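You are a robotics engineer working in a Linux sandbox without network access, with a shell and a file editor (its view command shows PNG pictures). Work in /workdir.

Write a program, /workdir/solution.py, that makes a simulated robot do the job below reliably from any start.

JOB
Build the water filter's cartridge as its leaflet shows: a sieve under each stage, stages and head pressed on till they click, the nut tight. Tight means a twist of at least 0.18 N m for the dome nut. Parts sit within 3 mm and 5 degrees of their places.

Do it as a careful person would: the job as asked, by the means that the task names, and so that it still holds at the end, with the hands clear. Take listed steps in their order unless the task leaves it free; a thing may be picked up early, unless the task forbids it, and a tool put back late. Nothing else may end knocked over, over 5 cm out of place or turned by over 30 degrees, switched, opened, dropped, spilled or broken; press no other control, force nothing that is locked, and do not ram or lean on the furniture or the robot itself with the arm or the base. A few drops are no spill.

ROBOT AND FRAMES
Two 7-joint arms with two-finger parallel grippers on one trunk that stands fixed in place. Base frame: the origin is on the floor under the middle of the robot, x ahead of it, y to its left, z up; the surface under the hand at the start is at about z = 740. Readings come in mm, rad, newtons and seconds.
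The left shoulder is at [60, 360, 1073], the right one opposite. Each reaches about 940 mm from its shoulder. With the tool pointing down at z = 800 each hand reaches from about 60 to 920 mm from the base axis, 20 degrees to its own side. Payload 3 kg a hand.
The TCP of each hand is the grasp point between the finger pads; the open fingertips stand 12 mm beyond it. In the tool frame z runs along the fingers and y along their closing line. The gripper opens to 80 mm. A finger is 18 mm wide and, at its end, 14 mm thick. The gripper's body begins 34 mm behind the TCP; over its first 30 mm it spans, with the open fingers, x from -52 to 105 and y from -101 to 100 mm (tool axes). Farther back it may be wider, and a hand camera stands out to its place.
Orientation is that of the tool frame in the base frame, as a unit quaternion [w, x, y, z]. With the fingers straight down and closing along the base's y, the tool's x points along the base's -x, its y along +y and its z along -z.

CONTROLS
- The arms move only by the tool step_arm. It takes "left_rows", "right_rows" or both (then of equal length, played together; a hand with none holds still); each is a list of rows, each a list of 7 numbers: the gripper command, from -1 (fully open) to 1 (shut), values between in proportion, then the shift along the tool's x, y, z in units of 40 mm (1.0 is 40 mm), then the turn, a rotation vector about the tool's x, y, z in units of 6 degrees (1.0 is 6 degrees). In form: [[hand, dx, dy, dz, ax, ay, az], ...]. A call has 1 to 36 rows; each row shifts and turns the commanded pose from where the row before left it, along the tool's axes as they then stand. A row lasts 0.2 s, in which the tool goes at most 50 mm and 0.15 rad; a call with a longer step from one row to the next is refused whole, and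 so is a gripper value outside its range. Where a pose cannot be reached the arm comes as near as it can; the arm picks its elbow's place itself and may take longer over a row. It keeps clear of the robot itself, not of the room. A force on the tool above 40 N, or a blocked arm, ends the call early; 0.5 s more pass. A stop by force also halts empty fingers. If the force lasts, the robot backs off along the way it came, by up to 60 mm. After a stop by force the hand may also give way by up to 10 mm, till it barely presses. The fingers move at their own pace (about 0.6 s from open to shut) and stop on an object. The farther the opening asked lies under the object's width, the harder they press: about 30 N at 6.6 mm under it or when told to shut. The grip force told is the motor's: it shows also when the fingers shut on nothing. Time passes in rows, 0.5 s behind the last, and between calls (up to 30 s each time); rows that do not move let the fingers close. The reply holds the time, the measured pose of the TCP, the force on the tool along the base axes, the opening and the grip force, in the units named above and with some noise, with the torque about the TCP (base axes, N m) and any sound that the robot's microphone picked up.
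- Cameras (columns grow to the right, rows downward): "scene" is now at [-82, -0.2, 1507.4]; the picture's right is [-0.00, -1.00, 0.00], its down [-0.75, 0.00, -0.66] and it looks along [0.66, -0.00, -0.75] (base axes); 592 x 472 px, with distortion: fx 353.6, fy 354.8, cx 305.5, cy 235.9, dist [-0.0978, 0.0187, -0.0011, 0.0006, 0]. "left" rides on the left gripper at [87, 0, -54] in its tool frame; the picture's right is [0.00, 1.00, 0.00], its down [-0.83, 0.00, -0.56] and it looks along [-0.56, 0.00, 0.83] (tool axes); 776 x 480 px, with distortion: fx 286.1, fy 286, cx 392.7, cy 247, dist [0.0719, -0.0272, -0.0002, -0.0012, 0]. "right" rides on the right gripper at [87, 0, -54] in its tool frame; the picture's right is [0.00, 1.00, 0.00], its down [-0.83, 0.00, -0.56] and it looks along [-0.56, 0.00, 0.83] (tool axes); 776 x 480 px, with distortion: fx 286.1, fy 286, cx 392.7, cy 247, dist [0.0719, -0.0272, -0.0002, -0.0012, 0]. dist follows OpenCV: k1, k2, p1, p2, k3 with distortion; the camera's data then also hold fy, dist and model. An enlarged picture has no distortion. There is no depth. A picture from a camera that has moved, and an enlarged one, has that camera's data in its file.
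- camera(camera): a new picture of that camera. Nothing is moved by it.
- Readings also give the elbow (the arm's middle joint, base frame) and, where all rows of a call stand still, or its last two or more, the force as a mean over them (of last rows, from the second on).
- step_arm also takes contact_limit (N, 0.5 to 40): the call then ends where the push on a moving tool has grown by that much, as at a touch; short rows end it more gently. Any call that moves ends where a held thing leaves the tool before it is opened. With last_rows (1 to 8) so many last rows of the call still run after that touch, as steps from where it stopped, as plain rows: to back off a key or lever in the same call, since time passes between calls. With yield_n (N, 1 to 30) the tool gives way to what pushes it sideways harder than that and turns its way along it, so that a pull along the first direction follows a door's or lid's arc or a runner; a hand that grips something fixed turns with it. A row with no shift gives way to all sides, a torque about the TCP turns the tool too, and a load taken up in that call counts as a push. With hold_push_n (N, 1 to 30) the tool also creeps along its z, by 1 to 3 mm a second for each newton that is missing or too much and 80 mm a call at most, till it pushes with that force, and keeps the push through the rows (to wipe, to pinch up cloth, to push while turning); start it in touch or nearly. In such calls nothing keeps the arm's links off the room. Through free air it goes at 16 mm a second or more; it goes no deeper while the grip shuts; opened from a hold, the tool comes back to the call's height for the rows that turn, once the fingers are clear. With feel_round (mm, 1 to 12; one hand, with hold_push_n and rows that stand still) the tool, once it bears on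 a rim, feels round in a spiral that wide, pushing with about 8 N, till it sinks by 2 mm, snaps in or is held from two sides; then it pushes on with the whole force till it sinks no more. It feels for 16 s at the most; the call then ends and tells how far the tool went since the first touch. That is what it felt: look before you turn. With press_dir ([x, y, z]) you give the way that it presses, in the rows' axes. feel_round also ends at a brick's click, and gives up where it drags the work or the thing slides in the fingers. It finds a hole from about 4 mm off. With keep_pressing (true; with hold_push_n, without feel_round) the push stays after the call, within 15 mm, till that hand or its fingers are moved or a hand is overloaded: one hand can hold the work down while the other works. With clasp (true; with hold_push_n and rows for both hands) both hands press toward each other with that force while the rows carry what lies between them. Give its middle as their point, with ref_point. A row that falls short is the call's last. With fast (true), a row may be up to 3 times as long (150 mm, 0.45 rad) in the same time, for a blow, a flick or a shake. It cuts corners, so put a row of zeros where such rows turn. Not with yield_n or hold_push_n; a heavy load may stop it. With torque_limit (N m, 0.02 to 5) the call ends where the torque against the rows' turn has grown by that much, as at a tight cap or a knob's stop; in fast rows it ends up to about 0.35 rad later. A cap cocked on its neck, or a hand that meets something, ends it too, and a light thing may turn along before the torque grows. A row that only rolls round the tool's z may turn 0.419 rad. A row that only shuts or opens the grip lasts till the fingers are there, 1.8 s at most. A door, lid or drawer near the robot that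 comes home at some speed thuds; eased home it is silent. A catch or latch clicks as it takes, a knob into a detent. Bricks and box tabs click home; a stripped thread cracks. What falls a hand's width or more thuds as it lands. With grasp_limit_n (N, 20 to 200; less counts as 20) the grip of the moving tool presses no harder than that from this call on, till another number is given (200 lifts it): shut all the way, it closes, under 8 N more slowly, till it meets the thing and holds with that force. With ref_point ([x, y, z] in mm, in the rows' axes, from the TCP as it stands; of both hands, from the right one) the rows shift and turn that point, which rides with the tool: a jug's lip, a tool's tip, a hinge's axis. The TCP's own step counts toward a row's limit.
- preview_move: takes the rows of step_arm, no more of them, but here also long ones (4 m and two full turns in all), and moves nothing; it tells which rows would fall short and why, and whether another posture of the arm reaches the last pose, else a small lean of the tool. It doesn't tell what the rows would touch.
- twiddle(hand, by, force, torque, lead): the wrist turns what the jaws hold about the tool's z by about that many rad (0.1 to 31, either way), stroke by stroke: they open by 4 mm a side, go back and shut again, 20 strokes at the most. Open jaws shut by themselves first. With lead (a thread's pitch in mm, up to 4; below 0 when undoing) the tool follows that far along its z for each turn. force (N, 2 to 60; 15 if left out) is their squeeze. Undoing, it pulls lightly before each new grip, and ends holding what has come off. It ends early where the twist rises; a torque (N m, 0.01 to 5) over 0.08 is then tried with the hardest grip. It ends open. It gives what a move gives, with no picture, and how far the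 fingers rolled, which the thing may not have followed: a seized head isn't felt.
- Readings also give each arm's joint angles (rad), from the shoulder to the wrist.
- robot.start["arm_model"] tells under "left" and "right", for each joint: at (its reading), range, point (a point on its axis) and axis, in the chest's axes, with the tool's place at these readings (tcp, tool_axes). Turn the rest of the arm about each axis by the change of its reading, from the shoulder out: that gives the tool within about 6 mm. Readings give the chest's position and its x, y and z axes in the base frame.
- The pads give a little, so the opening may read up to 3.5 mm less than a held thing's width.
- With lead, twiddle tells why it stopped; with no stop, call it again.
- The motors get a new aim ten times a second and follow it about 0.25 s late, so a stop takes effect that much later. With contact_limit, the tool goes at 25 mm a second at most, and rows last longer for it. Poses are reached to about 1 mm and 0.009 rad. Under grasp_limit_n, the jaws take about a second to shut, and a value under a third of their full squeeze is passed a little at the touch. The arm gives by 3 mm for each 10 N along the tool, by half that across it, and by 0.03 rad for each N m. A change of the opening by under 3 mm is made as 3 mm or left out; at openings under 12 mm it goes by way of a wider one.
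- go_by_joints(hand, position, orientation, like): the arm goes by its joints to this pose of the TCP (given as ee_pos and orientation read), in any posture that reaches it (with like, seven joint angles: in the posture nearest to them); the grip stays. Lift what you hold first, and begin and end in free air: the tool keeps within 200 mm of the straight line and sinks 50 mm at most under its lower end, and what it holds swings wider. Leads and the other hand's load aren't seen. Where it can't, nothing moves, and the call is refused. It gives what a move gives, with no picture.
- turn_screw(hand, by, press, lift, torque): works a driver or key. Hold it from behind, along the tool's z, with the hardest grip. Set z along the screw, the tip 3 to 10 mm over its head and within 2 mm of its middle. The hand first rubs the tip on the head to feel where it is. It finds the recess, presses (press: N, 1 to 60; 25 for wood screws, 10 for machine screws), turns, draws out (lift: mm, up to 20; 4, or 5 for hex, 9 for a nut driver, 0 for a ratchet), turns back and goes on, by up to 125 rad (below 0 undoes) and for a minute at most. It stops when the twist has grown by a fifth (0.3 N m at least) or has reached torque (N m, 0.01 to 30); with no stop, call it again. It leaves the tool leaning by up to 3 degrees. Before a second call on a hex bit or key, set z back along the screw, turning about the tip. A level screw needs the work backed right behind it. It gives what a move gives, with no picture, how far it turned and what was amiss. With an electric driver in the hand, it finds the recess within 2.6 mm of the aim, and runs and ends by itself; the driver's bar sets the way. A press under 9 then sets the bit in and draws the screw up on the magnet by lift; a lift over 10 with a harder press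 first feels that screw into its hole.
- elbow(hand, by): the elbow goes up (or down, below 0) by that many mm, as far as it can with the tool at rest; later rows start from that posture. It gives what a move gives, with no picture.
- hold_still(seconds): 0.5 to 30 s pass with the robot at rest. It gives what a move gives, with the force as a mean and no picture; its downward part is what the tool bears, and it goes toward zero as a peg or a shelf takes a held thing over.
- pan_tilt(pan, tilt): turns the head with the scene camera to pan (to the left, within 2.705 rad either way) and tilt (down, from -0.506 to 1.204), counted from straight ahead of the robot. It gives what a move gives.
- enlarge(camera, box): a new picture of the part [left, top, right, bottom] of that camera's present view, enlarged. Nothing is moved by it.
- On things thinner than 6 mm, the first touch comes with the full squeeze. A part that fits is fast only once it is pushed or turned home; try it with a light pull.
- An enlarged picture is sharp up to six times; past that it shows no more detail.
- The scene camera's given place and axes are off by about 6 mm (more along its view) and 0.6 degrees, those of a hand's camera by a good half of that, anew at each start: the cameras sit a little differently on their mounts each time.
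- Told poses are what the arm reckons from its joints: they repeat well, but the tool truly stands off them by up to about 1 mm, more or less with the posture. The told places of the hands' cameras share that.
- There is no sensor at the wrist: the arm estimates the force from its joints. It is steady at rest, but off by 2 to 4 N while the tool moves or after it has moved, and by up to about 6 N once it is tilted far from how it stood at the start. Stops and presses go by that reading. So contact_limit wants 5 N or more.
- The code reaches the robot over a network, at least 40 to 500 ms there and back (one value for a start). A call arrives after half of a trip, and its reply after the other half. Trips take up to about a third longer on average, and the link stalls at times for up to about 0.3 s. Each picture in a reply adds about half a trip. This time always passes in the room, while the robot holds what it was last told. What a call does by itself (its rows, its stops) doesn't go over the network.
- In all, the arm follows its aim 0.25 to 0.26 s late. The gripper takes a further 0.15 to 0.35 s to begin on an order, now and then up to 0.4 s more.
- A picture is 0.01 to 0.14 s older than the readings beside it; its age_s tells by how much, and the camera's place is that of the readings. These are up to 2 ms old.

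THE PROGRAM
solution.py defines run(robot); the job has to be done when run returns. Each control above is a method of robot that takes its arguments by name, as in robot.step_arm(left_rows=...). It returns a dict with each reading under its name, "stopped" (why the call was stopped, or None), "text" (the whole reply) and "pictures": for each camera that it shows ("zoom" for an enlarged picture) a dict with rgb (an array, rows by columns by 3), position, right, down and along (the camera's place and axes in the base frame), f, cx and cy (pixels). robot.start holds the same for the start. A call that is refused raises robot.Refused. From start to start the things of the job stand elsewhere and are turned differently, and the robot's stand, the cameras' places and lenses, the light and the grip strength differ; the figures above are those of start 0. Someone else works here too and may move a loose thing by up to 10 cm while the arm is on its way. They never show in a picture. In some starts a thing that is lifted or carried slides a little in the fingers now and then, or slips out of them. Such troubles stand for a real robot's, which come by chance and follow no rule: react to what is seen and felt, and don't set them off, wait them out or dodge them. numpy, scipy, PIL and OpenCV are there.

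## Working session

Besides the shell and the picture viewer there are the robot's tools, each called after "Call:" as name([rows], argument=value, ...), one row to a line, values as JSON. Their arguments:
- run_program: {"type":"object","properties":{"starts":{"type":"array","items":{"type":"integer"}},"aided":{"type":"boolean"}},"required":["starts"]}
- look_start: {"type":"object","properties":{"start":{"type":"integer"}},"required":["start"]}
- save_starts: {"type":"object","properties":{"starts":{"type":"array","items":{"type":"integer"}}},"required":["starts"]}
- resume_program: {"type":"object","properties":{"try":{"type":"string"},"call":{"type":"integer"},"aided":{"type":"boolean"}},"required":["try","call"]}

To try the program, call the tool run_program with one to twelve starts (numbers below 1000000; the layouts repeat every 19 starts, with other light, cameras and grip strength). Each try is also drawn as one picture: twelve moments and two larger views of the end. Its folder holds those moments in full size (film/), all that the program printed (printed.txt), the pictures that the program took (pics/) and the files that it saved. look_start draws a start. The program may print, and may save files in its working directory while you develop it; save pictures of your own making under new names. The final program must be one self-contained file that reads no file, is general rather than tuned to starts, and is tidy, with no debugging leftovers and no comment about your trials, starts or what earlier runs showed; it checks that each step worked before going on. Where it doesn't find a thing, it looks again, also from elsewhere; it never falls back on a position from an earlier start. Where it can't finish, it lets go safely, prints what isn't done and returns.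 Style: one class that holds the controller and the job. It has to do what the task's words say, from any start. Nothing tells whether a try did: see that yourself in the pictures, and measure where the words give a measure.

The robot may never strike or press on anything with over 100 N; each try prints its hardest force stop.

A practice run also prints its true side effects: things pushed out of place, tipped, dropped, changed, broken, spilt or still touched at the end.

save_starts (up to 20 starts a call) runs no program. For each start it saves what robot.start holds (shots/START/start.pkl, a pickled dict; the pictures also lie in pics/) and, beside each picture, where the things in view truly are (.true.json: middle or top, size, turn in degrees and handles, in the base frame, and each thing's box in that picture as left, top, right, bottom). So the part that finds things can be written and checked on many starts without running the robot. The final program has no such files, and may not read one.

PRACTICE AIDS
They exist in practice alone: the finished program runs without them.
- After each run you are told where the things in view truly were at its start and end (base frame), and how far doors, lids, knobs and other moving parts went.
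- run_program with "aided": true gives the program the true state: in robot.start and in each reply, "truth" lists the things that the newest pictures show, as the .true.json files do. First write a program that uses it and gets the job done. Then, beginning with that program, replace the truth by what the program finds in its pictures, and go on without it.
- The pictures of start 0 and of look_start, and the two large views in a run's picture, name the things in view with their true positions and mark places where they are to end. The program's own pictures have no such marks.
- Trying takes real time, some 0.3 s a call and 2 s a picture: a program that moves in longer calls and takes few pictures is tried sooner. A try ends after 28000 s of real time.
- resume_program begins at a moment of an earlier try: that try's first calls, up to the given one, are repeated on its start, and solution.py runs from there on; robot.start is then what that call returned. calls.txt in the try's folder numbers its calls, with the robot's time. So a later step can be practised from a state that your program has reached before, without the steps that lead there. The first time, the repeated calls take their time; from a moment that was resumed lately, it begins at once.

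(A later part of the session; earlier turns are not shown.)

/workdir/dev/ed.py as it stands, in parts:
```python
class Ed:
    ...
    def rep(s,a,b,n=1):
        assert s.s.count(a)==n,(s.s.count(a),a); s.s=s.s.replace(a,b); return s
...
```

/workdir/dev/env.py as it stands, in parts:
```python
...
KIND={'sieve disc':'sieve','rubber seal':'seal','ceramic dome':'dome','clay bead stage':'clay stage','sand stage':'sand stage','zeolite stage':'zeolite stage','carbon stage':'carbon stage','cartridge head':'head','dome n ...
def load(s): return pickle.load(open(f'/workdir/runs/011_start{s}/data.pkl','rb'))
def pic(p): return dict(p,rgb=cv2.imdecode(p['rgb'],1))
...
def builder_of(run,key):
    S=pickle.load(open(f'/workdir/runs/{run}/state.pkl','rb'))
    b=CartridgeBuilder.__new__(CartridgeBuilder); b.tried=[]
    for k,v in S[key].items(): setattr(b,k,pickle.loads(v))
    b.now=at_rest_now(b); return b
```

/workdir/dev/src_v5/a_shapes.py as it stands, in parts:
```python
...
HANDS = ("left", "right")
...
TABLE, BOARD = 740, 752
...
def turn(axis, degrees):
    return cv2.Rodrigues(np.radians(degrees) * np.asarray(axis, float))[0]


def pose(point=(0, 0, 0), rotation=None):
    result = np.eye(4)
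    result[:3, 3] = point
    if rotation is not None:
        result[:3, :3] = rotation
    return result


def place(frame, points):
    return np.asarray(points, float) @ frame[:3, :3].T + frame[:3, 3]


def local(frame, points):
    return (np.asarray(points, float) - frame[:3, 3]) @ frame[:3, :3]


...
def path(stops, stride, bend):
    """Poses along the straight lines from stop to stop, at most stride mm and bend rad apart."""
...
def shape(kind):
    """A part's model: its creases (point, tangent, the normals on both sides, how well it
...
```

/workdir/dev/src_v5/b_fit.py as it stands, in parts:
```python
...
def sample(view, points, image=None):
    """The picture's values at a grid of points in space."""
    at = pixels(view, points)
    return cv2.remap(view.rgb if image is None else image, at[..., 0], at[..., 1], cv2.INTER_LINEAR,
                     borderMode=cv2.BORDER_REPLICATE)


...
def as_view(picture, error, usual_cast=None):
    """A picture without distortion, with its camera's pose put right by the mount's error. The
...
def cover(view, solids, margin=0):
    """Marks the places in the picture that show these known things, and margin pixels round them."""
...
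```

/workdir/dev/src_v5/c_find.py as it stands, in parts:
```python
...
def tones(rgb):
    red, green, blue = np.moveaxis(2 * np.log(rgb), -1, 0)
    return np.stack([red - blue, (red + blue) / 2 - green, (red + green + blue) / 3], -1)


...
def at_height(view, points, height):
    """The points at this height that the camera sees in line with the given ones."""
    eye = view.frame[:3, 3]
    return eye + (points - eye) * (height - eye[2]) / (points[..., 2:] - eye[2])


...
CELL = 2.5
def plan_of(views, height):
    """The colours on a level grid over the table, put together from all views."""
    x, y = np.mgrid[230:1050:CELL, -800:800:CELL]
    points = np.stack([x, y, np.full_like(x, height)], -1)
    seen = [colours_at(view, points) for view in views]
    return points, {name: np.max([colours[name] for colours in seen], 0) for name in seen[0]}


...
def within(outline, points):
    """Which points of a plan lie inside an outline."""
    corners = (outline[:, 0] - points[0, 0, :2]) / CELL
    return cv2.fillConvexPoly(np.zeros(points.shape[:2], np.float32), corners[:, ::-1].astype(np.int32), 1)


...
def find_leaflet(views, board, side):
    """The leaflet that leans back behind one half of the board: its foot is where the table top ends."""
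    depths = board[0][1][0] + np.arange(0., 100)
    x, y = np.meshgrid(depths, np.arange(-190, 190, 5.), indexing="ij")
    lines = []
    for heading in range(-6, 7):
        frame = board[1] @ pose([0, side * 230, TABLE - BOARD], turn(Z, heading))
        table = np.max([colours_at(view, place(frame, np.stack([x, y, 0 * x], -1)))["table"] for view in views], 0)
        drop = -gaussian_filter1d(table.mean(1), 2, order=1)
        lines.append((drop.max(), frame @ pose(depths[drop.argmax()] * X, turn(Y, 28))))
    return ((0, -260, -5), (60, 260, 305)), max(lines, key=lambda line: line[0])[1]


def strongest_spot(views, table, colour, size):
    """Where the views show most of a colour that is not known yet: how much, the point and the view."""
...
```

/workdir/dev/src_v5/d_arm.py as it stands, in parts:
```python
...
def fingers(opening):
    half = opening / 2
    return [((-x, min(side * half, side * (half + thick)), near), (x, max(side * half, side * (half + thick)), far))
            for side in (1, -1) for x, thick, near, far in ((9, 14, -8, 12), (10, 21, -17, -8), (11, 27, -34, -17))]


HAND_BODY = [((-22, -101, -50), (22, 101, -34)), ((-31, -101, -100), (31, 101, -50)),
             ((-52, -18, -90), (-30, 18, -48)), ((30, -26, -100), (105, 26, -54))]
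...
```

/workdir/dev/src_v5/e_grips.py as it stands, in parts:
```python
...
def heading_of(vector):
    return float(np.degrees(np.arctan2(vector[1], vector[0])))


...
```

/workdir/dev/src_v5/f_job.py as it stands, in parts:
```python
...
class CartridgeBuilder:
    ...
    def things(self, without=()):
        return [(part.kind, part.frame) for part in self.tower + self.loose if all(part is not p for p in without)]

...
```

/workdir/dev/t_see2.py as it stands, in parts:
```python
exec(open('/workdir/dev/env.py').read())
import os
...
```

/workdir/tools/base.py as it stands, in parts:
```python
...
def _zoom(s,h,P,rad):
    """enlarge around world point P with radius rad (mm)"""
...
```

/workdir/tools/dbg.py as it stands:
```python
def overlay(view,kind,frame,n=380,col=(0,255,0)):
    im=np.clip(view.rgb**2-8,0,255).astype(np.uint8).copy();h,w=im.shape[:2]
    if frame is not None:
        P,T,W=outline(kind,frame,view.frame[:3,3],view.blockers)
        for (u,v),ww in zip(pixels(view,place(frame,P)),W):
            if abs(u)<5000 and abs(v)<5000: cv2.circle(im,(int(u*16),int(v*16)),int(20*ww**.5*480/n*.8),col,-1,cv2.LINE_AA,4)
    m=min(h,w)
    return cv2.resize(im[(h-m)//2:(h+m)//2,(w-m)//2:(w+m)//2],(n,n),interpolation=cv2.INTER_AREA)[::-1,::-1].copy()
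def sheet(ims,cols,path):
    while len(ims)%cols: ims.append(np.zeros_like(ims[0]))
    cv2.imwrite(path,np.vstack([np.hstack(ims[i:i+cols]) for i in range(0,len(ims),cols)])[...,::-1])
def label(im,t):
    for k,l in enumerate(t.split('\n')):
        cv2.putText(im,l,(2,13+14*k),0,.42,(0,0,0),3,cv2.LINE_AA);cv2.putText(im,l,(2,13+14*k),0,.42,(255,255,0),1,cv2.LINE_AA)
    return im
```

```bash
cd /workdir && grep -n "hunt" runs/026_start93/log.txt | grep nut | cut -c1-150 | head -50; grep -n "board" runs/026_start93/log.txt | cut -c1-250
```

```text
43:[67s c47]   seek#23 hunt nut mark 0.14 score 0 at [800.6 345.5 738.5] tilt 17.1 vs guess [11.   6.5 -1.5]
44:[67s c48]   seek#24 hunt nut mark 0.07 score 0 at [780.8 321.1 754.8] tilt 4.5 vs guess [27.3 32.6  2.8]
45:[67s c49]   seek#25 hunt nut mark 0.16 score 0 at [796.2 351.5 738. ] tilt 19.9 vs guess [-19.  -40.9  -2. ]
46:[67s c50]   seek#26 hunt nut mark 0.08 score 0 at [788.8 318.9 754.8] tilt 7.1 vs guess [-14.3  30.4   2.8]
47:[67s c51]   seek#27 hunt nut mark 0.14 score 0 at [798.2 351.8 736.6] tilt 26.0 vs guess [ 23.8 -30.5  -3.4]
50:[139s c56]   seek#28 hunt nut mark 0.09 score 0 at [851.  407.5 741. ] tilt 4.4 vs guess [30.  49.4  1. ]
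51:[139s c57]   seek#29 hunt nut mark 0.03 score 0 at [836.8 457.6 741.5] tilt 0.9 vs guess [28.5 18.1  1.5]
52:[139s c58]   seek#30 hunt nut mark 0.02 score 0 at [826.7 521.6 740.7] tilt 8.7 vs guess [28.2 37.7  0.7]
53:[139s c59]   seek#31 hunt nut mark 0.09 score 0 at [838.9 335.3 750. ] tilt 4.8 vs guess [30.2 48.8 -2. ]
54:[139s c60]   seek#32 hunt nut mark 0.01 score 0 at [837.7 328.5 747.3] tilt 11.1 vs guess [31.6 32.1 -4.7]
57:[163s c65]   seek#33 hunt nut mark 0.08 score 0 at [776.8 313.4 755.2] tilt 7.7 vs guess [24.2 23.1  3.2]
58:[163s c66]   seek#34 hunt nut mark 0.36 score 262 at [714.6 292.2 751.9] tilt 36.0 vs guess [31.5  6.9 -0.1]
59:[163s c67]   seek#35 hunt nut mark 0.20 score 0 at [787.7 338.4 739.8] tilt 7.8 vs guess [-17.1  -7.4  -0.2]
60:[163s c68]   seek#36 hunt nut mark 0.28 score 15 at [763.5 339.9 747.5] tilt 44.6 vs guess [24.9 -0.9  7.5]
61:[163s c69]   seek#37 hunt nut mark 0.34 score 246 at [795.8 296.7 753. ] tilt 36.2 vs guess [-6.4  8.9  1. ]
64:[187s c74]   seek#38 hunt nut mark 0.08 score 17 at [857.8 247.3 745.8] tilt 34.5 vs guess [39.7 18.9 -6.2]
65:[187s c75]   seek#39 hunt nut mark 0.07 score 17 at [859.8 294.2 737.3] tilt 36.5 vs guess [ 46.6  26.1 -14.7]
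66:[187s c76]   seek#40 hunt nut mark 0.17 score 10 at [ 716.5 -382.4  751.5] tilt 6.4 vs guess [ 2.6  3.  -0.5]
67:[187s c77]   seek#41 hunt nut mark 0.07 score 10 at [858.1 205.2 750.5] tilt 32.5 vs guess [37.5 19.  -1.5]
68:[187s c78]   seek#42 hunt nut mark 0.15 score 18 at [745.9 300.1 762.6] tilt 43.8 vs guess [-32.5  -2.8  10.6]
76:[219s c87]   seek#43 hunt nut mark 0.15 score 0 at [798.2 340.6 741.5] tilt 24.6 vs guess [8.5 4.1 1.5]
77:[219s c88]   seek#44 hunt nut mark 0.08 score 0 at [779.5 324.6 753.4] tilt 2.7 vs guess [28.5 36.1  1.4]
78:[219s c89]   seek#45 hunt nut mark 0.13 score 0 at [795.8 349.5 737.5] tilt 24.8 vs guess [-19.2 -45.5  -2.5]
79:[219s c90]   seek#46 hunt nut mark 0.08 score 0 at [789.1 319.9 754.1] tilt 9.8 vs guess [-14.   31.4   2.1]
80:[219s c91]   seek#47 hunt nut mark 0.13 score 0 at [797.9 342.4 743.1] tilt 12.1 vs guess [ 23.6 -37.3   3.1]
90:[254s c100]   seek#48 hunt nut mark 0.13 score 0 at [798.2 341.7 742. ] tilt 20.3 vs guess [8.6 5.3 2. ]
91:[254s c101]   seek#49 hunt nut mark 0.09 score 0 at [781.  322.3 753.7] tilt 4.2 vs guess [30.  33.8  1.7]
92:[254s c102]   seek#50 hunt nut mark 0.14 score 0 at [791.6 360.  740.8] tilt 16.5 vs guess [-18.4 -42.7   0.8]
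93:[254s c103]   seek#51 hunt nut mark 0.06 score 0 at [788.5 318.1 755.6] tilt 7.0 vs guess [-14.6  29.6   3.6]
94:[254s c104]   seek#52 hunt nut mark 0.13 score 0 at [800.1 344.2 739.9] tilt 18.1 vs guess [-22.7 -10.   -0.1]
140:[362s c144]   seek#58 hunt nut mark 0.15 score 0 at [799.  341.1 741.8] tilt 15.5 vs guess [9.4 2.1 1.8]
141:[362s c145]   seek#59 hunt nut mark 0.07 score 0 at [783.4 324.3 755.2] tilt 6.2 vs guess [29.9 35.8  3.2]
142:[362s c146]   seek#60 hunt nut mark 0.17 score 0 at [796.2 351.5 737.5] tilt 26.9 vs guess [-16.4 -46.   -2.5]
143:[362s c147]   seek#61 hunt nut mark 0.09 score 0 at [792.  321.1 753.9] tilt 10.2 vs guess [-13.6  30.1   1.9]
144:[362s c148]   seek#62 hunt nut mark 0.15 score 0 at [796.9 352.3 737.5] tilt 19.4 vs guess [ 25.1 -29.9  -2.5]
173:[424s c175]   seek#67 hunt nut mark 0.14 score 0 at [800.6 343.3 740. ] tilt 16.1 vs guess [11.   6.9 -0. ]
174:[424s c176]   seek#68 hunt nut mark 0.07 score 0 at [779.9 321.8 754.3] tilt 7.0 vs guess [28.9 33.4  2.3]
175:[424s c177]   seek#69 hunt nut mark 0.15 score 0 at [794.4 346.4 740.4] tilt 29.1 vs guess [-20.7 -48.6   0.4]
176:[424s c178]   seek#70 hunt nut mark 0.08 score 0 at [789.6 318.4 754.9] tilt 10.9 vs guess [-16.   29.9   2.9]
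177:[424s c179]   seek#71 hunt nut mark 0.14 score 0 at [799.8 343.8 742.5] tilt 12.7 vs guess [ 25.5 -35.9   2.5]
208:[494s c208]   seek#75 hunt nut mark 0.15 score 0 at [797.6 341.8 738.9] tilt 15.1 vs guess [ 7.9  5.4 -1.1]
209:[494s c209]   seek#76 hunt nut mark 0.06 score 0 at [780.1 322.2 755. ] tilt 2.7 vs guess [29.1 33.7  3. ]
210:[494s c210]   seek#77 hunt nut mark 0.15 score 0 at [796.3 348.4 738.6] tilt 29.0 vs guess [-18.8 -46.7  -1.4]
211:[494s c211]   seek#78 hunt nut mark 0.08 score 0 at [790.9 319.1 754.8] tilt 9.6 vs guess [-14.7  30.6   2.8]
212:[494s c212]   seek#79 hunt nut mark 0.18 score 0 at [795.8 350.9 738.1] tilt 22.6 vs guess [ 24.  -31.4  -1.9]
243:[563s c241]   seek#84 hunt nut mark 0.14 score 0 at [800.5 345.8 741.5] tilt 11.1 vs guess [10.8  9.3  1.5]
244:[563s c242]   seek#85 hunt nut mark 0.09 score 0 at [781.8 324.6 753.3] tilt 9.3 vs guess [30.8 36.1  1.3]
245:[563s c243]   seek#86 hunt nut mark 0.18 score 0 at [793.9 349.6 739.3] tilt 27.5 vs guess [-21.3 -45.4  -0.7]
246:[563s c244]   seek#87 hunt nut mark 0.09 score 0 at [792.6 323.3 753.1] tilt 4.1 vs guess [-13.   32.4   1.1]
247:[563s c245]   seek#88 hunt nut mark 0.12 score 0 at [798.8 346.4 740.9] tilt 12.3 vs guess [ 24.3 -33.4   0.9]
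6:[10s c6]  board (np.float64(142.89749145507812), np.float64(341.5715026855469), 0) [702.1 -46. ] 4.2 [(array([867.4, 196.9]), 4.2), (array([ 908.2, -258. ]), 5.2)]
26:[62s c31]  board (np.float64(140.60174560546875), np.float64(340.2861328125), 0) [703.  -47.7] 4.2 [(array([859.1, 194.5]), 4.2), (array([ 899.8, -260.6]), 5.2)]
```

```bash
cd /workdir && ls runs/026_start93/pics | head -60; grep -n "c11[5-9]\]\|c12[0-4]\]" runs/026_start88/log.txt | cut -c1-220
```

```text
000_left.json
000_left.png
000_right.json
000_right.png
000_scene.json
000_scene.png
006_zoom.json
006_zoom.png
007_zoom.json
007_zoom.png
008_zoom.json
008_zoom.png
009_zoom.json
009_zoom.png
011_zoom.json
011_zoom.png
012_zoom.json
012_zoom.png
016_zoom.json
016_zoom.png
018_zoom.json
018_zoom.png
021_zoom.json
021_zoom.png
027_zoom.json
027_zoom.png
029_zoom.json
029_zoom.png
032_zoom.json
032_zoom.png
039_zoom.json
039_zoom.png
040_zoom.json
040_zoom.png
043_zoom.json
043_zoom.png
044_zoom.json
044_zoom.png
046_zoom.json
046_zoom.png
047_zoom.json
047_zoom.png
049_zoom.json
049_zoom.png
050_zoom.json
050_zoom.png
052_zoom.json
052_zoom.png
053_zoom.json
053_zoom.png
055_zoom.json
055_zoom.png
056_zoom.json
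056_zoom.png
058_zoom.json
058_zoom.png
059_zoom.json
059_zoom.png
060_zoom.json
060_zoom.png
121:[217s c115] pick sand stage
122:[217s c115]  plan sand stage ('left', 'w', 58.0, 'open', 80, 'lean', 0, 'slope', 0, 'heading', 0, 'tilt', None, 'spare', 0) 0.3s
123:[222s c116]     step l 14  [766.1  28.6 848.1] F [-0.2 -1.   1.1] Mz 0.12 -0.02 w 80.1 0  
124:[222s c117]   seek#35 inspect sand stage mark 0.72 score 7090 at [767.2  29.9 752.4] tilt 0.2 vs guess [-0.  -0.4  0.3]
125:[227s c118]     step l 1  [766.7  29.7 825.2] F [-0.3 -0.3  2.8] Mz 0.09 0.01 w 80.1 0  
126:[229s c119]     step l 7 {'contact_limit': 9} [766.7  29.4 810. ] F [-0.8 -1.1  3.4] Mz 0.14 0.09 w 80.1 0  stopped in row 6 (left hand): touch
127:[229s c119] !! pick the left arm was stopped on its way
128:[231s c120]     step l 6  [765.6  29.3 869.2] F [-1.  -0.5  1.8] Mz 0.14 0.04 w 80.1 0  
129:[235s c121]     step l 14  [ 398.5  448.1 1098.6] F [ 0.  -1.2  2.4] Mz 0.06 -0.06 w 80.1 0  
130:[235s c121] press_on sand stage
131:[235s c123] !gone sand stage [767.   30.  752.4]
132:[235s c123] survey
133:[239s c124]     step l 9  [ 597.9  151.7 1149. ] F [-0.4 -0.1  2.5] Mz 0.01 -0.04 w 80.1 0  
```

```bash
cd /workdir && python3 - <<'E'
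import json,glob,cv2,numpy as np
fs=sorted(glob.glob('runs/026_start93/pics/*_zoom.json'))
wide=[f for f in fs if json.load(open(f))['f']<400]
print(len(fs),[w[-13:-10] for w in wide[:24]])
ims=[cv2.resize(cv2.imread(w.replace('.json','.png')),(776,480)) for w in wide[4:12]]
cv2.imwrite('/tmp/a.png',np.vstack([np.hstack(ims[i:i+2]) for i in range(0,6,2)]))
E
sed -n 130,150p runs/026_start88/log.txt | cut -c1-200
```

```text
403 ['006', '007', '039', '040', '043', '044', '072', '073', '083', '084', '094', '095', '105', '106', '109', '110', '120', '121', '125', '126', '170', '171', '175', '176']
[235s c121] press_on sand stage
[235s c123] !gone sand stage [767.   30.  752.4]
[235s c123] survey
[239s c124]     step l 9  [ 597.9  151.7 1149. ] F [-0.4 -0.1  2.5] Mz 0.01 -0.04 w 80.1 0  
[241s c125]     step r 6  [ 598.5 -328.2 1149.4] F [-0.2  1.6 -0.3] Mz 0.07 -0.09 w 79.9 0  
[241s c128]   seek#36 hunt sand stage mark 0.37 score 2094 at [799.  103.8 756.1] tilt 31.5 vs guess [-13.7   3.    4.1]
[241s c129]   seek#37 hunt sand stage mark 0.78 score 9006 at [777.4 105.5 752. ] tilt 0.2 vs guess [-20.5 -36.4   0. ]
[255s c130]     step l 9  [ 398.9  447.8 1099. ] F [-1.8  0.3  1.4] Mz 0.13 0.13 w 80.1 0  
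[258s c131]     step r 6  [ 399.4 -448.8 1099.7] F [ 0.4 -0.1  0.5] Mz 0.11 -0.02 w 79.9 0  
[258s c131] pick sand stage
[258s c131]  plan sand stage ('left', 'w', 58.0, 'open', 80, 'lean', 0, 'slope', 0, 'heading', -45, 'tilt', None, 'spare', 0) 0.2s
[262s c132]     step l 13  [777.3 104.6 848.7] F [ 0.  -0.7  0.3] Mz 0.16 -0.02 w 80.1 0  
[262s c133]   seek#38 inspect sand stage mark 0.69 score 6633 at [778.  105.  752.3] tilt 0.1 vs guess [ 0.6 -0.4  0.2]
[268s c134]     step l 1  [777.5 104.  824.1] F [-0.7 -1.4  2.6] Mz 0.04 -0.05 w 80.1 0  
[269s c135]     step l 1  [778.  104.9 821.5] F [-1.   0.1  2.8] Mz 0.06 -0.05 w 80.1 0  
[271s c136]     step l 8 {'contact_limit': 9} [778.1 105.2 787.2] F [-0.3  0.1  3.8] Mz 0.2 -0.04 w 80.1 0  
[273s c137]     step l 1  [778.  104.7 787. ] F [-0.2 -0.5  1.8] Mz 0.17 -0.05 w 58.0 34  
[275s c138]     step l 5  [777.  104.5 836.3] F [0.2 2.1 0.4] Mz 0.2 -0.05 w 58.0 34  
[277s c139]     step l 8  [678.5 -86.6 928.9] F [ 0.3 -0.7  1.4] Mz 0.23 0.04 w 58.0 34  
[277s c140]  tower#39 clay stage [678.9 -86.8 806.7] 0.78
[277s c141]   conf#40 see_load sand stage mark 0.62 at [679.  -85.9 895. ] tilt 0.4 vs guess [0.5 0.4 0.8] 0
```

View /tmp/a.png

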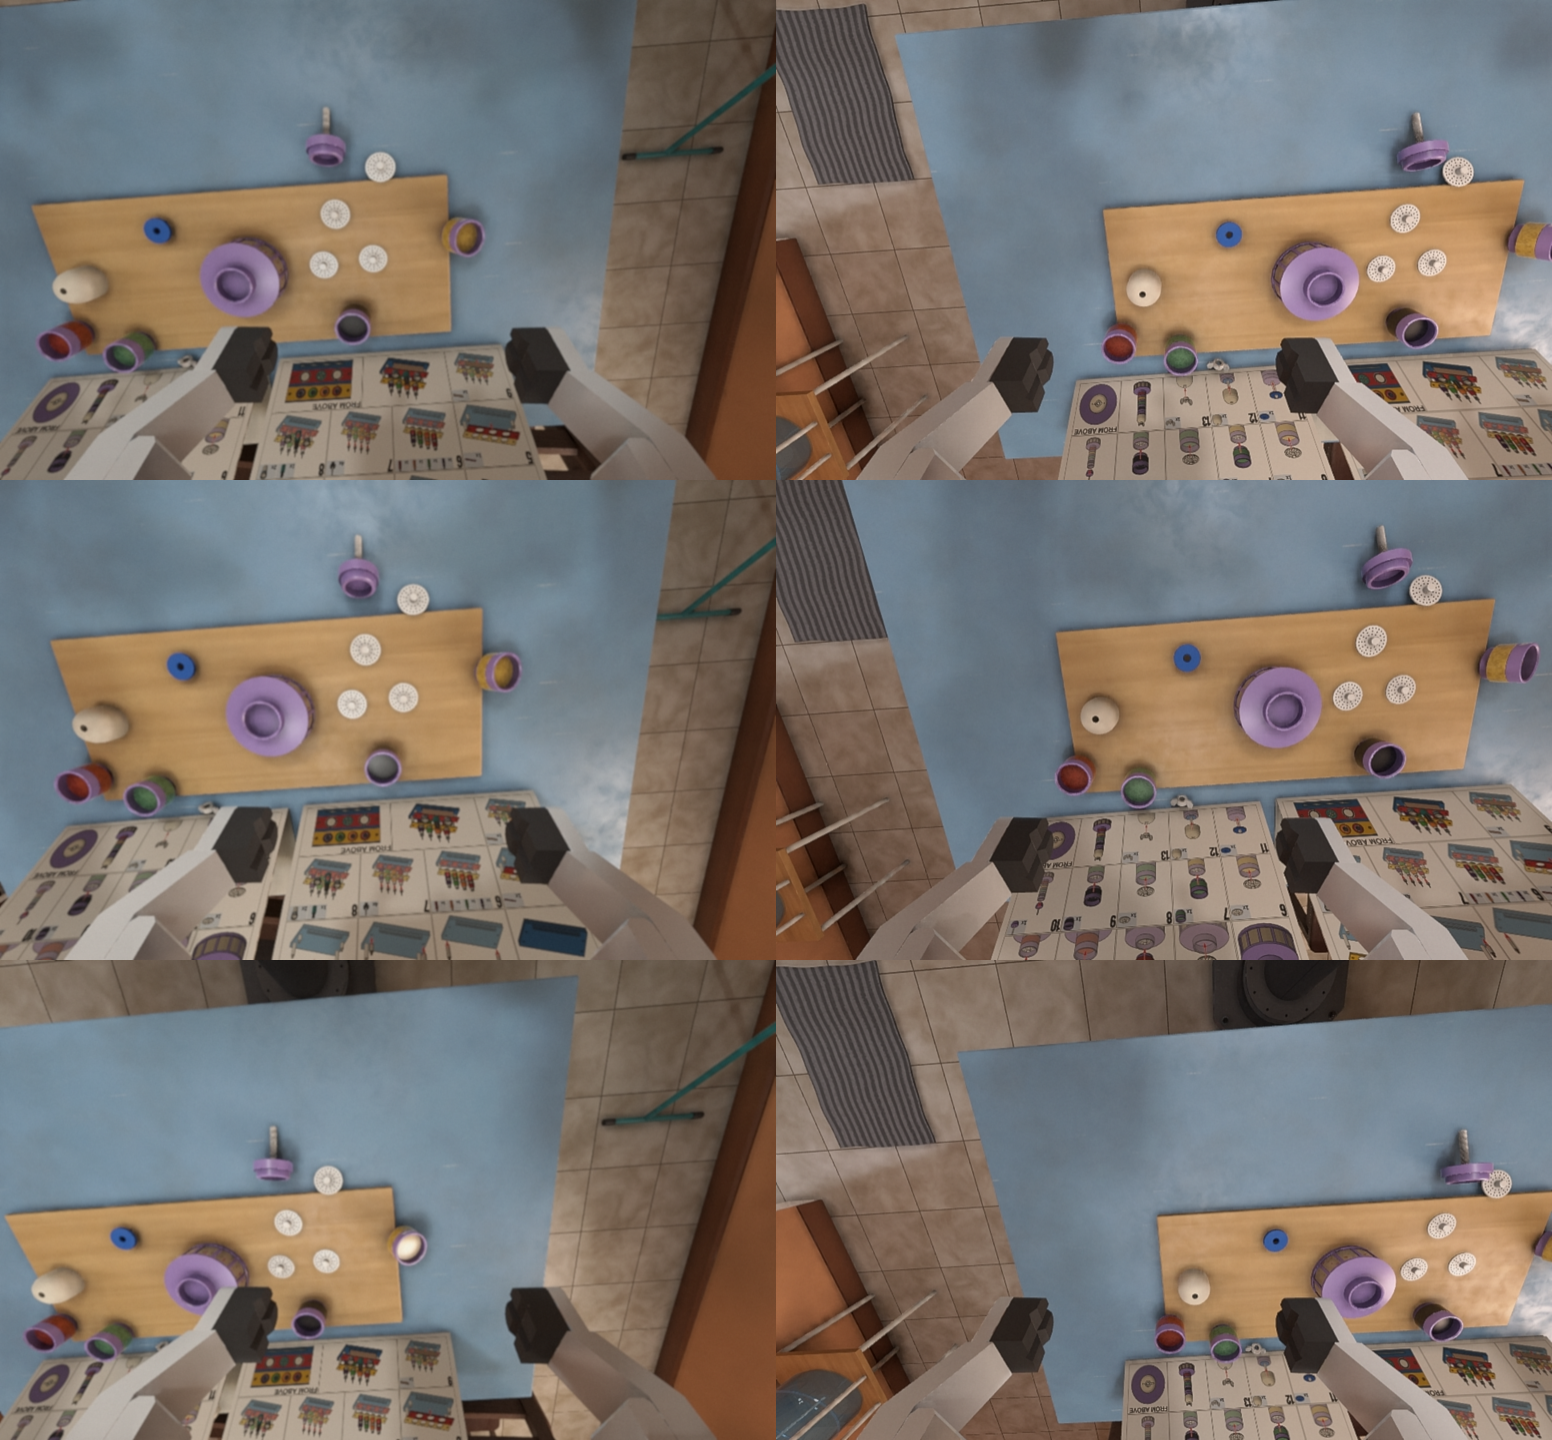

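```bash
cd /workdir && cat runs/026_start93/pics/043_zoom.json; cat > /tmp/t.py <<'E'
exec(open('/workdir/dev/env.py').read())
import os
def spot(views, table, colour, size, k, w):
    spots = []
    for view in views:
        points, seen = view.plan
        opened=1-sample(view,points,view.known)
        rim = at_height(view, np.insert(table, 2, TABLE, -1), BOARD + size)[..., :2]
        on_table = cv2.erode(within(rim, points), np.ones((5, 5)))
        patch=cv2.medianBlur(seen[colour]*opened, 3) ** 2 * on_table
        amount = cv2.GaussianBlur(patch, (0, 0), size / CELL)
        around = cv2.GaussianBlur(patch, (0, 0), w*size / CELL)/(cv2.GaussianBlur(seen['open']*opened*on_table, (0, 0), w*size / CELL)+.02)
        if k>0: amount=amount*(1-around)**k
        if k<0:
            light=tones(sample(view,points))[...,2]
            sharp=cv2.GaussianBlur(abs(cv2.GaussianBlur(light,(0,0),.8)-cv2.GaussianBlur(light,(0,0),3))*opened,(0,0),size/CELL)
            amount=amount*np.minimum(sharp/-k,1)**2
        amount /= 1 + np.sum((points - view.frame[:3, 3])[..., :2] ** 2, -1) / 700 ** 2
        spots.append((amount.max(), points.reshape(-1, 3)[amount.argmax()], view, sharp.ravel()[amount.argmax()] if k<0 else 0))
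    return max(spots, key=lambda spot: spot[0])
for run in sorted(os.listdir('/workdir/runs')):
    if not run.startswith('026'): continue
    S=pickle.load(open(f'/workdir/runs/{run}/state.pkl','rb')); keys=sorted(S); b=builder_of(run,keys[0])
    nuts=[p for p in b.loose if p.kind=='nut']
    nut=place(nuts[0].frame,shape('nut').middle) if nuts else np.array([887,-192,749.])
    fs=sorted(glob.glob(f'/workdir/runs/{run}/pics/*_zoom.json'),key=lambda f:int(os.path.basename(f).split('_')[0]))
    wide=[f for f in fs if json.load(open(f))['f']<400][4:6]
    out=[]
    for k,w in((0,3),(4,3),(-.06,3),(-.09,3)):
        views=[]
        for h,f in zip(HANDS,wide):
            p=json.load(open(f)); p['rgb']=cv2.imread(f.replace('.json','.png'))[...,::-1]
            v=as_view(p,b.mount[h]); tool=v.told@np.linalg.inv(b.cameras[h].at)
            v.plan=plan_of([v],BOARD+7)
            cover(v,[(box,tool) for box in fingers(80)+HAND_BODY][:7]); cover(v,b.leaflets); cover(v,b.things(nuts),3); views.append(v)
        res=[]
        for i in range(14):
            a,pt,v,sh=spot(views,b.table,'white',7,k,w)
            hit=np.linalg.norm((at_height(v,nut,pt[2])-pt))<22
            res.append((a,hit,sh))
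            if hit:
                for vv in views: cover(vv,[(26,pose(nut))])
            else: cover(v,[(21,pose(pt))])
            if any(r[1] for r in res[:-1]): break
        n=[i for i,r in enumerate(res) if r[1]]; o=[r for r in res if not r[1]]
        out.append(f'{n[0] if n else "-":>2} {res[n[0]][0] if n else 0:.2f}/{o[0][0] if o else 0:.2f}'+(f' sh {res[n[0]][2] if n else 0:.3f}/{o[0][2] if o else 0:.3f}' if k<0 else ''))
    print(run,' | '.join(out))
E
OMP_NUM_THREADS=1 python3 /tmp/t.py
```

```text
{"position": [535.4, 189.8, 1228.8], "right": [-0.0028, 1.0, 0.0087], "down": [0.9689, 0.0005, 0.2477], "along": [0.2477, 0.009, -0.9688], "f": 288.0, "cx": 391.3, "cy": 248.0, "age_s": 0.047}026_start77  0 0.54/0.37 |  0 0.28/0.14 |  0 0.54/0.21 sh 0.170/0.057 |  0 0.54/0.09 sh 0.170/0.057
026_start78  0 0.40/0.21 |  0 0.23/0.14 |  0 0.40/0.11 sh 0.136/0.061 |  0 0.40/0.07 sh 0.136/0.088
026_start81  0 0.62/0.37 |  0 0.31/0.15 |  0 0.62/0.17 sh 0.148/0.063 |  0 0.62/0.09 sh 0.148/0.065
026_start82  0 0.65/0.24 |  0 0.33/0.16 |  0 0.65/0.11 sh 0.177/0.061 |  0 0.65/0.05 sh 0.177/0.064
026_start87  0 0.67/0.23 |  0 0.26/0.16 |  0 0.67/0.13 sh 0.103/0.053 |  0 0.67/0.07 sh 0.103/0.069
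026_start88  0 0.75/0.18 |  0 0.30/0.13 |  0 0.75/0.10 sh 0.149/0.061 |  0 0.75/0.05 sh 0.149/0.062
026_start89  0 0.72/0.15 |  0 0.35/0.12 |  0 0.72/0.08 sh 0.152/0.061 |  0 0.72/0.04 sh 0.152/0.070
026_start90  0 0.66/0.23 |  0 0.31/0.15 |  0 0.66/0.17 sh 0.159/0.057 |  0 0.66/0.09 sh 0.159/0.072
026_start91  0 0.74/0.48 |  0 0.27/0.13 |  0 0.74/0.15 sh 0.126/0.036 |  0 0.74/0.07 sh 0.126/0.087
026_start92  0 0.58/0.50 |  0 0.31/0.14 |  0 0.58/0.37 sh 0.160/0.056 |  0 0.58/0.16 sh 0.160/0.056
026_start93  - 0.00/0.47 |  - 0.00/0.15 |  6 0.09/0.15 sh 0.058/0.062 |  5 0.05/0.12 sh 0.084/0.085
026_start94  0 0.51/0.16 |  0 0.30/0.12 |  0 0.51/0.11 sh 0.171/0.053 |  0 0.51/0.05 sh 0.171/0.053
```

```bash
cd /workdir && cat > /tmp/t2.py <<'E'
exec(open('/workdir/dev/env.py').read())
import os
run='026_start93'
S=pickle.load(open(f'/workdir/runs/{run}/state.pkl','rb')); keys=sorted(S); b=builder_of(run,keys[0])
fs=sorted(glob.glob(f'/workdir/runs/{run}/pics/*_zoom.json'),key=lambda f:int(os.path.basename(f).split('_')[0]))
wide=[f for f in fs if json.load(open(f))['f']<400]
rows=[]
for f in (wide[5],wide[7],wide[9]):
    h='right'
    p=json.load(open(f)); p['rgb']=cv2.imread(f.replace('.json','.png'))[...,::-1]
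    v=as_view(p,b.mount[h]); tool=v.told@np.linalg.inv(b.cameras[h].at)
    cover(v,[(box,tool) for box in fingers(80)+HAND_BODY][:7]); cover(v,b.leaflets); cover(v,b.things(),3)
    pts,seen=plan_of([v],BOARD+7)
    c=at_height(v,np.array([887,-192,749.]),BOARD+7); i,j=((c-pts[0,0])[:2]/CELL).astype(int); s=np.s_[i-15:i+15,j-15:j+15]
    rgb=(sample(v,pts)**2-8)[s]
    ims=[rgb[...,::-1]]+[np.repeat(seen[n][s][...,None],3,2)*255 for n in('open','white','black','wood','table')]
    rows.append(np.hstack([cv2.resize(x.astype(np.float32),(240,240),interpolation=cv2.INTER_NEAREST) for x in ims]))
    print((tones(sample(v,pts))-v.cast)[i-2:i+3:2,j-4:j+5:2].reshape(-1,3).round(2).tolist())
cv2.imwrite('/tmp/a.png',np.vstack(rows).clip(0,255).astype(np.uint8))
E
OMP_NUM_THREADS=1 python3 /tmp/t2.py
```

```text
[[-0.05, 0.05, -0.1], [0.03, 0.05, -0.36], [-0.15, 0.04, -0.59], [-0.01, 0.05, -0.69], [-0.1, 0.05, -0.22], [-0.04, 0.04, 0.08], [-0.02, 0.05, -0.01], [-0.07, 0.05, -0.31], [-0.01, 0.05, -0.21], [-0.02, 0.04, 0.11], [-0.06, 0.05, -0.39], [-0.07, 0.04, 0.15], [-0.04, 0.04, 0.15], [-0.04, 0.04, 0.27], [-0.05, 0.04, 0.11]]
[[-0.09, 0.03, -0.08], [-0.04, 0.04, -0.17], [0.02, 0.03, -0.74], [0.02, 0.03, -0.64], [-0.07, 0.04, 0.01], [-0.06, 0.03, 0.04], [-0.05, 0.04, 0.09], [-0.02, 0.04, 0.04], [-0.03, 0.04, 0.08], [-0.06, 0.04, 0.17], [-0.11, 0.04, -0.24], [-0.09, 0.03, 0.03], [-0.07, 0.04, 0.24], [-0.07, 0.04, 0.27], [-0.06, 0.04, 0.06]]
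[[-0.08, 0.04, -0.09], [-0.05, 0.04, 0.02], [-0.09, 0.05, -0.74], [-0.03, 0.05, -0.5], [-0.14, 0.04, -0.18], [-0.06, 0.04, -0.0], [-0.05, 0.04, 0.04], [-0.07, 0.05, -0.58], [-0.02, 0.05, -0.66], [-0.04, 0.03, -0.04], [-0.02, 0.05, -0.43], [-0.04, 0.04, 0.0], [-0.03, 0.04, 0.12], [-0.01, 0.05, 0.02], [-0.02, 0.04, 0.04]]
```

View /tmp/a.png

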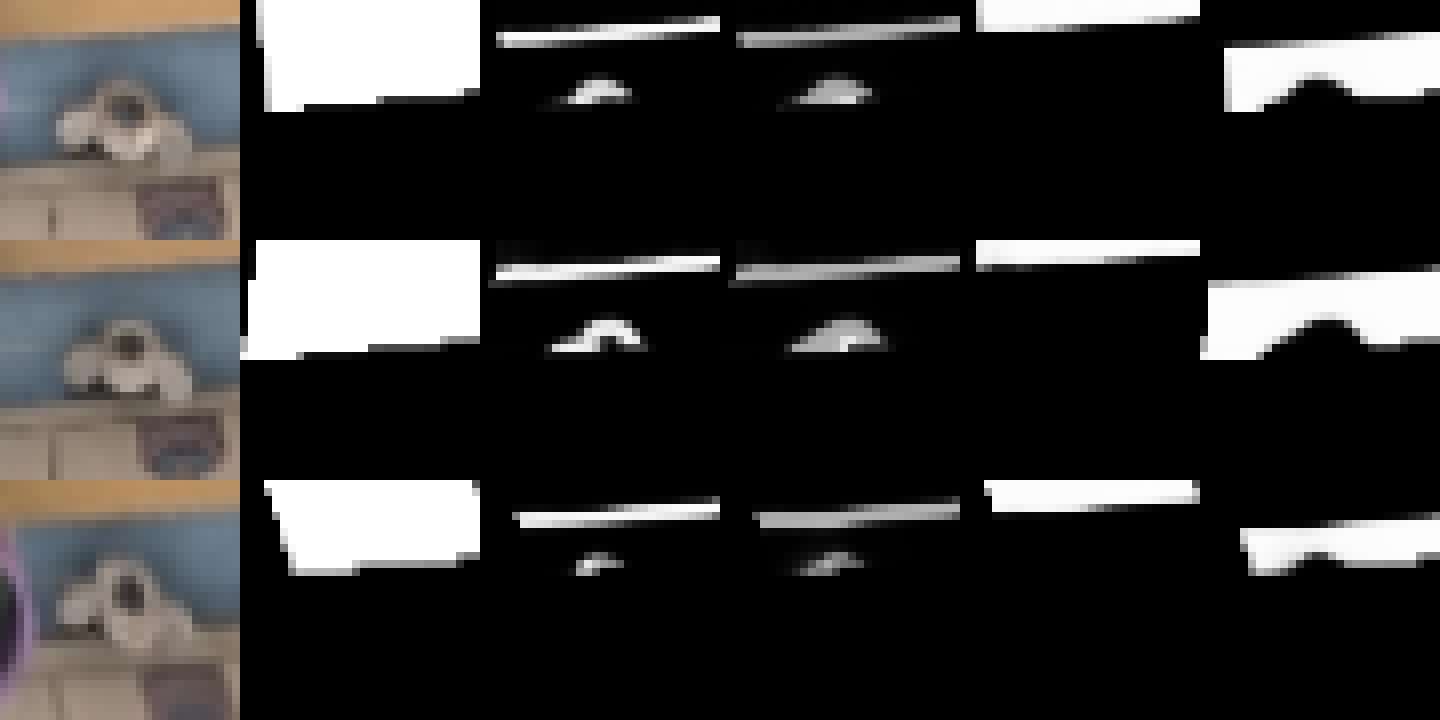

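```bash
cd /workdir && ls shots/17 shots/17/pics; cat > /tmp/t3.py <<'E'
exec(open('/workdir/dev/env.py').read())
import os
for run in sorted(os.listdir('/workdir/runs')):
    if not run.startswith('026'): continue
    S=pickle.load(open(f'/workdir/runs/{run}/state.pkl','rb')); keys=sorted(S); b=builder_of(run,keys[0])
    n=int(run.split('start')[1])%19
    T=json.load(open(glob.glob(f'/workdir/shots/{n}/pics/*scene.true.json')[0])); T=T if isinstance(T,list) else T.get('things',T)
    o=[]
    for l in T:
        if 'leaflet' in l['name']:
            f=pose(l['centre'][:2]+[740],turn(Z,(l['yaw']+45)%90-45))
            m=min(b.leaflets,key=lambda x:abs(x[1][1,3]-f[1,3]))[1]
            o.append((local(f,m[:3,3])[:2].round(0).tolist(),round(heading_of(m[:3,1])-heading_of(f[:3,1]),1),l.get('size')))
    print(run,o)
E
OMP_NUM_THREADS=1 python3 /tmp/t3.py
```

```text
shots/17:
pics
start.pkl

shots/17/pics:
000_left.json
000_left.png
000_left.true.json
000_right.json
000_right.png
000_right.true.json
000_scene.json
000_scene.png
000_scene.true.json
026_start77 [([-97.0, -2.0], 0.0, [420.0, 193.0, 265.0])]
026_start78 [([-105.0, 4.0], 0.4, [420.0, 193.0, 265.0])]
026_start81 []
026_start82 [([-99.0, -7.0], -0.4, [420.0, 193.0, 265.0]), ([-99.0, 3.0], -0.4, [420.0, 193.0, 265.0])]
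026_start87 []
026_start88 [([-98.0, -6.0], 0.4, [420.0, 193.0, 265.0])]
026_start89 [([-105.0, -6.0], 0.3, [420.0, 193.0, 265.0])]
026_start90 [([-101.0, -21.0], -0.2, [420.0, 193.0, 265.0])]
026_start91 [([-97.0, 18.0], 1.0, [420.0, 193.0, 265.0]), ([-97.0, 4.0], -0.0, [420.0, 193.0, 265.0])]
026_start92 [([-96.0, -0.0], 0.0, [420.0, 193.0, 265.0])]
026_start93 [([-102.0, -3.0], 0.2, [420.0, 193.0, 265.0])]
026_start94 [([-96.0, 25.0], 0.8, [420.0, 193.0, 265.0])]
```

```bash
cd /workdir && cat > /tmp/t.py <<'E'
exec(open('/workdir/dev/env.py').read())
import os
from scipy.ndimage import gaussian_filter
def spot(views, table, colour, size, k, w):
    spots = []
    for view in views:
        points, seen = view.plan
        opened=1-sample(view,points,view.known)
        rim = at_height(view, np.insert(table, 2, TABLE, -1), BOARD + size)[..., :2]
        on_table = cv2.erode(within(rim, points), np.ones((5, 5)))
        patch=cv2.medianBlur(seen[colour]*opened, 3) ** 2 * on_table
        amount = cv2.GaussianBlur(patch, (0, 0), size / CELL)
        if w:
            s=w*size/CELL
            xx,xy,yy=(gaussian_filter(patch,s,order=o) for o in((2,0),(1,1),(0,2)))
            amount=np.minimum(amount,-(xx+yy+np.hypot(xx-yy,2*xy))*s*s*1.5)
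        if k<0:
            light=tones(sample(view,points))[...,2]
            sharp=cv2.GaussianBlur(abs(cv2.GaussianBlur(light,(0,0),.8)-cv2.GaussianBlur(light,(0,0),3))*opened,(0,0),size/CELL)
            amount=amount*np.minimum(sharp/-k,1)
        amount /= 1 + np.sum((points - view.frame[:3, 3])[..., :2] ** 2, -1) / 700 ** 2
        spots.append((amount.max(), points.reshape(-1, 3)[amount.argmax()], view, sharp.ravel()[amount.argmax()] if k<0 else 0))
    return max(spots, key=lambda spot: spot[0])
for run in sorted(os.listdir('/workdir/runs')):
  if not run.startswith('026'): continue
  for i0 in (4,6,8) if '93' in run else (4,):
    S=pickle.load(open(f'/workdir/runs/{run}/state.pkl','rb')); keys=sorted(S); b=builder_of(run,keys[0])
    b.leaflets=[(((0,-260,3),(60,260,305)),l[1]) for l in b.leaflets]
    nuts=[p for p in b.loose if p.kind=='nut']
    nut=place(nuts[0].frame,shape('nut').middle) if nuts else np.array([887,-192,749.])
    fs=sorted(glob.glob(f'/workdir/runs/{run}/pics/*_zoom.json'),key=lambda f:int(os.path.basename(f).split('_')[0]))
    wide=[f for f in fs if json.load(open(f))['f']<400][i0:i0+2]
    out=[]
    for k,w in((0,0),(-.1,0),(0,1.4),(-.1,1.4)):
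        views=[]
        for h,f in zip(HANDS,wide):
            p=json.load(open(f)); p['rgb']=cv2.imread(f.replace('.json','.png'))[...,::-1]
            v=as_view(p,b.mount[h]); tool=v.told@np.linalg.inv(b.cameras[h].at)
            v.plan=plan_of([v],BOARD+7)
            cover(v,[(box,tool) for box in fingers(80)+HAND_BODY][:7]); cover(v,b.leaflets); cover(v,b.things(nuts),3); views.append(v)
        res=[]
        for i in range(10):
            a,pt,v,sh=spot(views,b.table,'white',7,k,w)
            hit=np.linalg.norm((at_height(v,nut,pt[2])-pt))<22
            res.append((a,hit,sh))
            if hit:
                for vv in views: cover(vv,[(26,pose(nut))])
            else: cover(v,[(21,pose(pt))])
            if any(r[1] for r in res[:-1]): break
        n=[i for i,r in enumerate(res) if r[1]]; o=[r for r in res if not r[1]]
        out.append(f'{n[0] if n else "-":>2} {res[n[0]][0] if n else 0:.2f}/{o[0][0] if o else 0:.2f}')
    print(run,' | '.join(out))
E
OMP_NUM_THREADS=1 python3 /tmp/t.py
```

```text
026_start77  0 0.54/0.37 |  0 0.54/0.13 |  0 0.54/0.19 |  0 0.54/0.07
026_start78  0 0.50/0.21 |  0 0.50/0.07 |  0 0.50/0.16 |  0 0.50/0.06
026_start81  0 0.62/0.37 |  0 0.62/0.14 |  0 0.62/0.19 |  0 0.62/0.10
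026_start82  0 0.65/0.24 |  0 0.65/0.07 |  0 0.57/0.18 |  0 0.57/0.07
026_start87  0 0.67/0.23 |  0 0.67/0.09 |  0 0.56/0.18 |  0 0.56/0.08
026_start88  0 0.75/0.18 |  0 0.75/0.07 |  0 0.59/0.16 |  0 0.59/0.06
026_start89  0 0.72/0.15 |  0 0.72/0.06 |  0 0.70/0.11 |  0 0.70/0.05
026_start90  0 0.66/0.23 |  0 0.66/0.11 |  0 0.57/0.15 |  0 0.57/0.06
026_start91  0 0.74/0.48 |  0 0.74/0.15 |  0 0.60/0.26 |  0 0.60/0.09
026_start92  0 0.58/0.50 |  0 0.58/0.24 |  0 0.55/0.37 |  0 0.55/0.12
026_start93  6 0.31/0.47 |  0 0.30/0.16 |  0 0.30/0.25 |  0 0.29/0.08
026_start93  0 0.44/0.34 |  0 0.44/0.10 |  0 0.38/0.23 |  0 0.38/0.07
026_start93  6 0.26/0.44 |  0 0.26/0.15 |  0 0.26/0.22 |  0 0.26/0.12
026_start94  0 0.51/0.16 |  0 0.51/0.07 |  0 0.51/0.12 |  0 0.51/0.06
```

```bash
cd /workdir && python3 - <<'E'
exec(open('/workdir/dev/ed.py').read())
with Ed('src/c_find.py') as e:
    e.rep("return ((0, -260, -5), (60, 260, 305))","return ((0, -260, 3), (60, 260, 305))")
    e.rep('''        amount /= 1 + np.sum((points - view''','''        if colour == "white":  # the lamps' glare on the table is white too, but has no sharp edges
            light = tones(sample(view, points))[..., 2]
            edges = abs(cv2.GaussianBlur(light, (0, 0), .8) - cv2.GaussianBlur(light, (0, 0), 3)) * seen["open"]
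            amount *= np.minimum(10 * cv2.GaussianBlur(edges, (0, 0), size / CELL), 1)
        amount /= 1 + np.sum((points - view''')
E
cat > /tmp/t.py <<'E'
exec(open('/workdir/dev/env.py').read())
import os
for run in sorted(os.listdir('/workdir/runs')):
    if not run.startswith('026'): continue
    S=pickle.load(open(f'/workdir/runs/{run}/state.pkl','rb')); keys=sorted(S); b=builder_of(run,keys[0])
    b.leaflets=[(((0,-260,3),(60,260,305)),l[1]) for l in b.leaflets]
    W=[p for p in b.loose if p.kind in('nut','sieve','dome')]
    fs=sorted(glob.glob(f'/workdir/runs/{run}/pics/*_zoom.json'),key=lambda f:int(os.path.basename(f).split('_')[0]))
    wide=[f for f in fs if json.load(open(f))['f']<400][4:6]
    views=[]
    for h,f in zip(HANDS,wide):
        p=json.load(open(f)); p['rgb']=cv2.imread(f.replace('.json','.png'))[...,::-1]
        v=as_view(p,b.mount[h]); tool=v.told@np.linalg.inv(b.cameras[h].at)
        cover(v,[(box,tool) for box in fingers(80)+HAND_BODY][:7]); cover(v,b.leaflets); cover(v,b.things(W),3); views.append(v)
    o=[]
    for i in range(7):
        a,pt,v=strongest_spot(views,b.table,'white',12)
        d,p=min(((np.linalg.norm(at_height(v,place(p.frame,shape(p.kind).middle),pt[2])-pt),p) for p in W),key=lambda x:x[0])
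        if d<35:
            o.append(f'{p.kind[0]}{a:.2f}@{d:.0f}')
            for vv in views: cover(vv,[(p.kind,p.frame)],3)
        else: o.append(f'-{a:.2f}'); cover(v,[(26,pose(pt))])
    print(run,*o)
E
OMP_NUM_THREADS=1 python3 /tmp/t.py
```

```text
026_start77 d0.82@3 s0.62@6 s0.57@6 s0.49@7 s0.46@5 n0.29@2 -0.07
026_start78 d0.83@2 s0.62@9 s0.60@5 s0.59@9 s0.56@7 n0.27@7 -0.04
026_start81 d0.88@4 s0.61@7 s0.61@5 s0.58@7 s0.55@6 n0.32@1 -0.08
026_start82 d0.80@2 s0.62@5 s0.55@7 s0.53@7 s0.53@7 n0.37@1 -0.03
026_start87 d0.78@3 s0.55@3 s0.54@3 s0.54@6 s0.52@5 n0.32@4 -0.04
026_start88 d0.88@3 s0.61@6 s0.58@7 s0.56@7 s0.55@9 n0.45@2 -0.03
026_start89 s0.63@7 s0.58@7 s0.58@8 d0.55@6 s0.54@6 n0.37@2 -0.02
026_start90 d0.85@6 s0.57@7 s0.55@10 s0.51@7 s0.48@6 n0.37@2 -0.04
026_start91 d0.88@3 s0.63@6 s0.56@5 s0.49@7 s0.43@10 n0.38@2 -0.08
026_start92 d0.86@5 s0.64@3 s0.58@6 s0.52@6 s0.51@7 n0.33@3 -0.12
026_start93 d0.86@3 s0.66@7 s0.62@6 s0.56@7 s0.53@7 -0.11 -0.11
026_start94 d0.84@4 s0.57@9 s0.55@6 s0.55@6 s0.49@7 n0.29@1 -0.03
```

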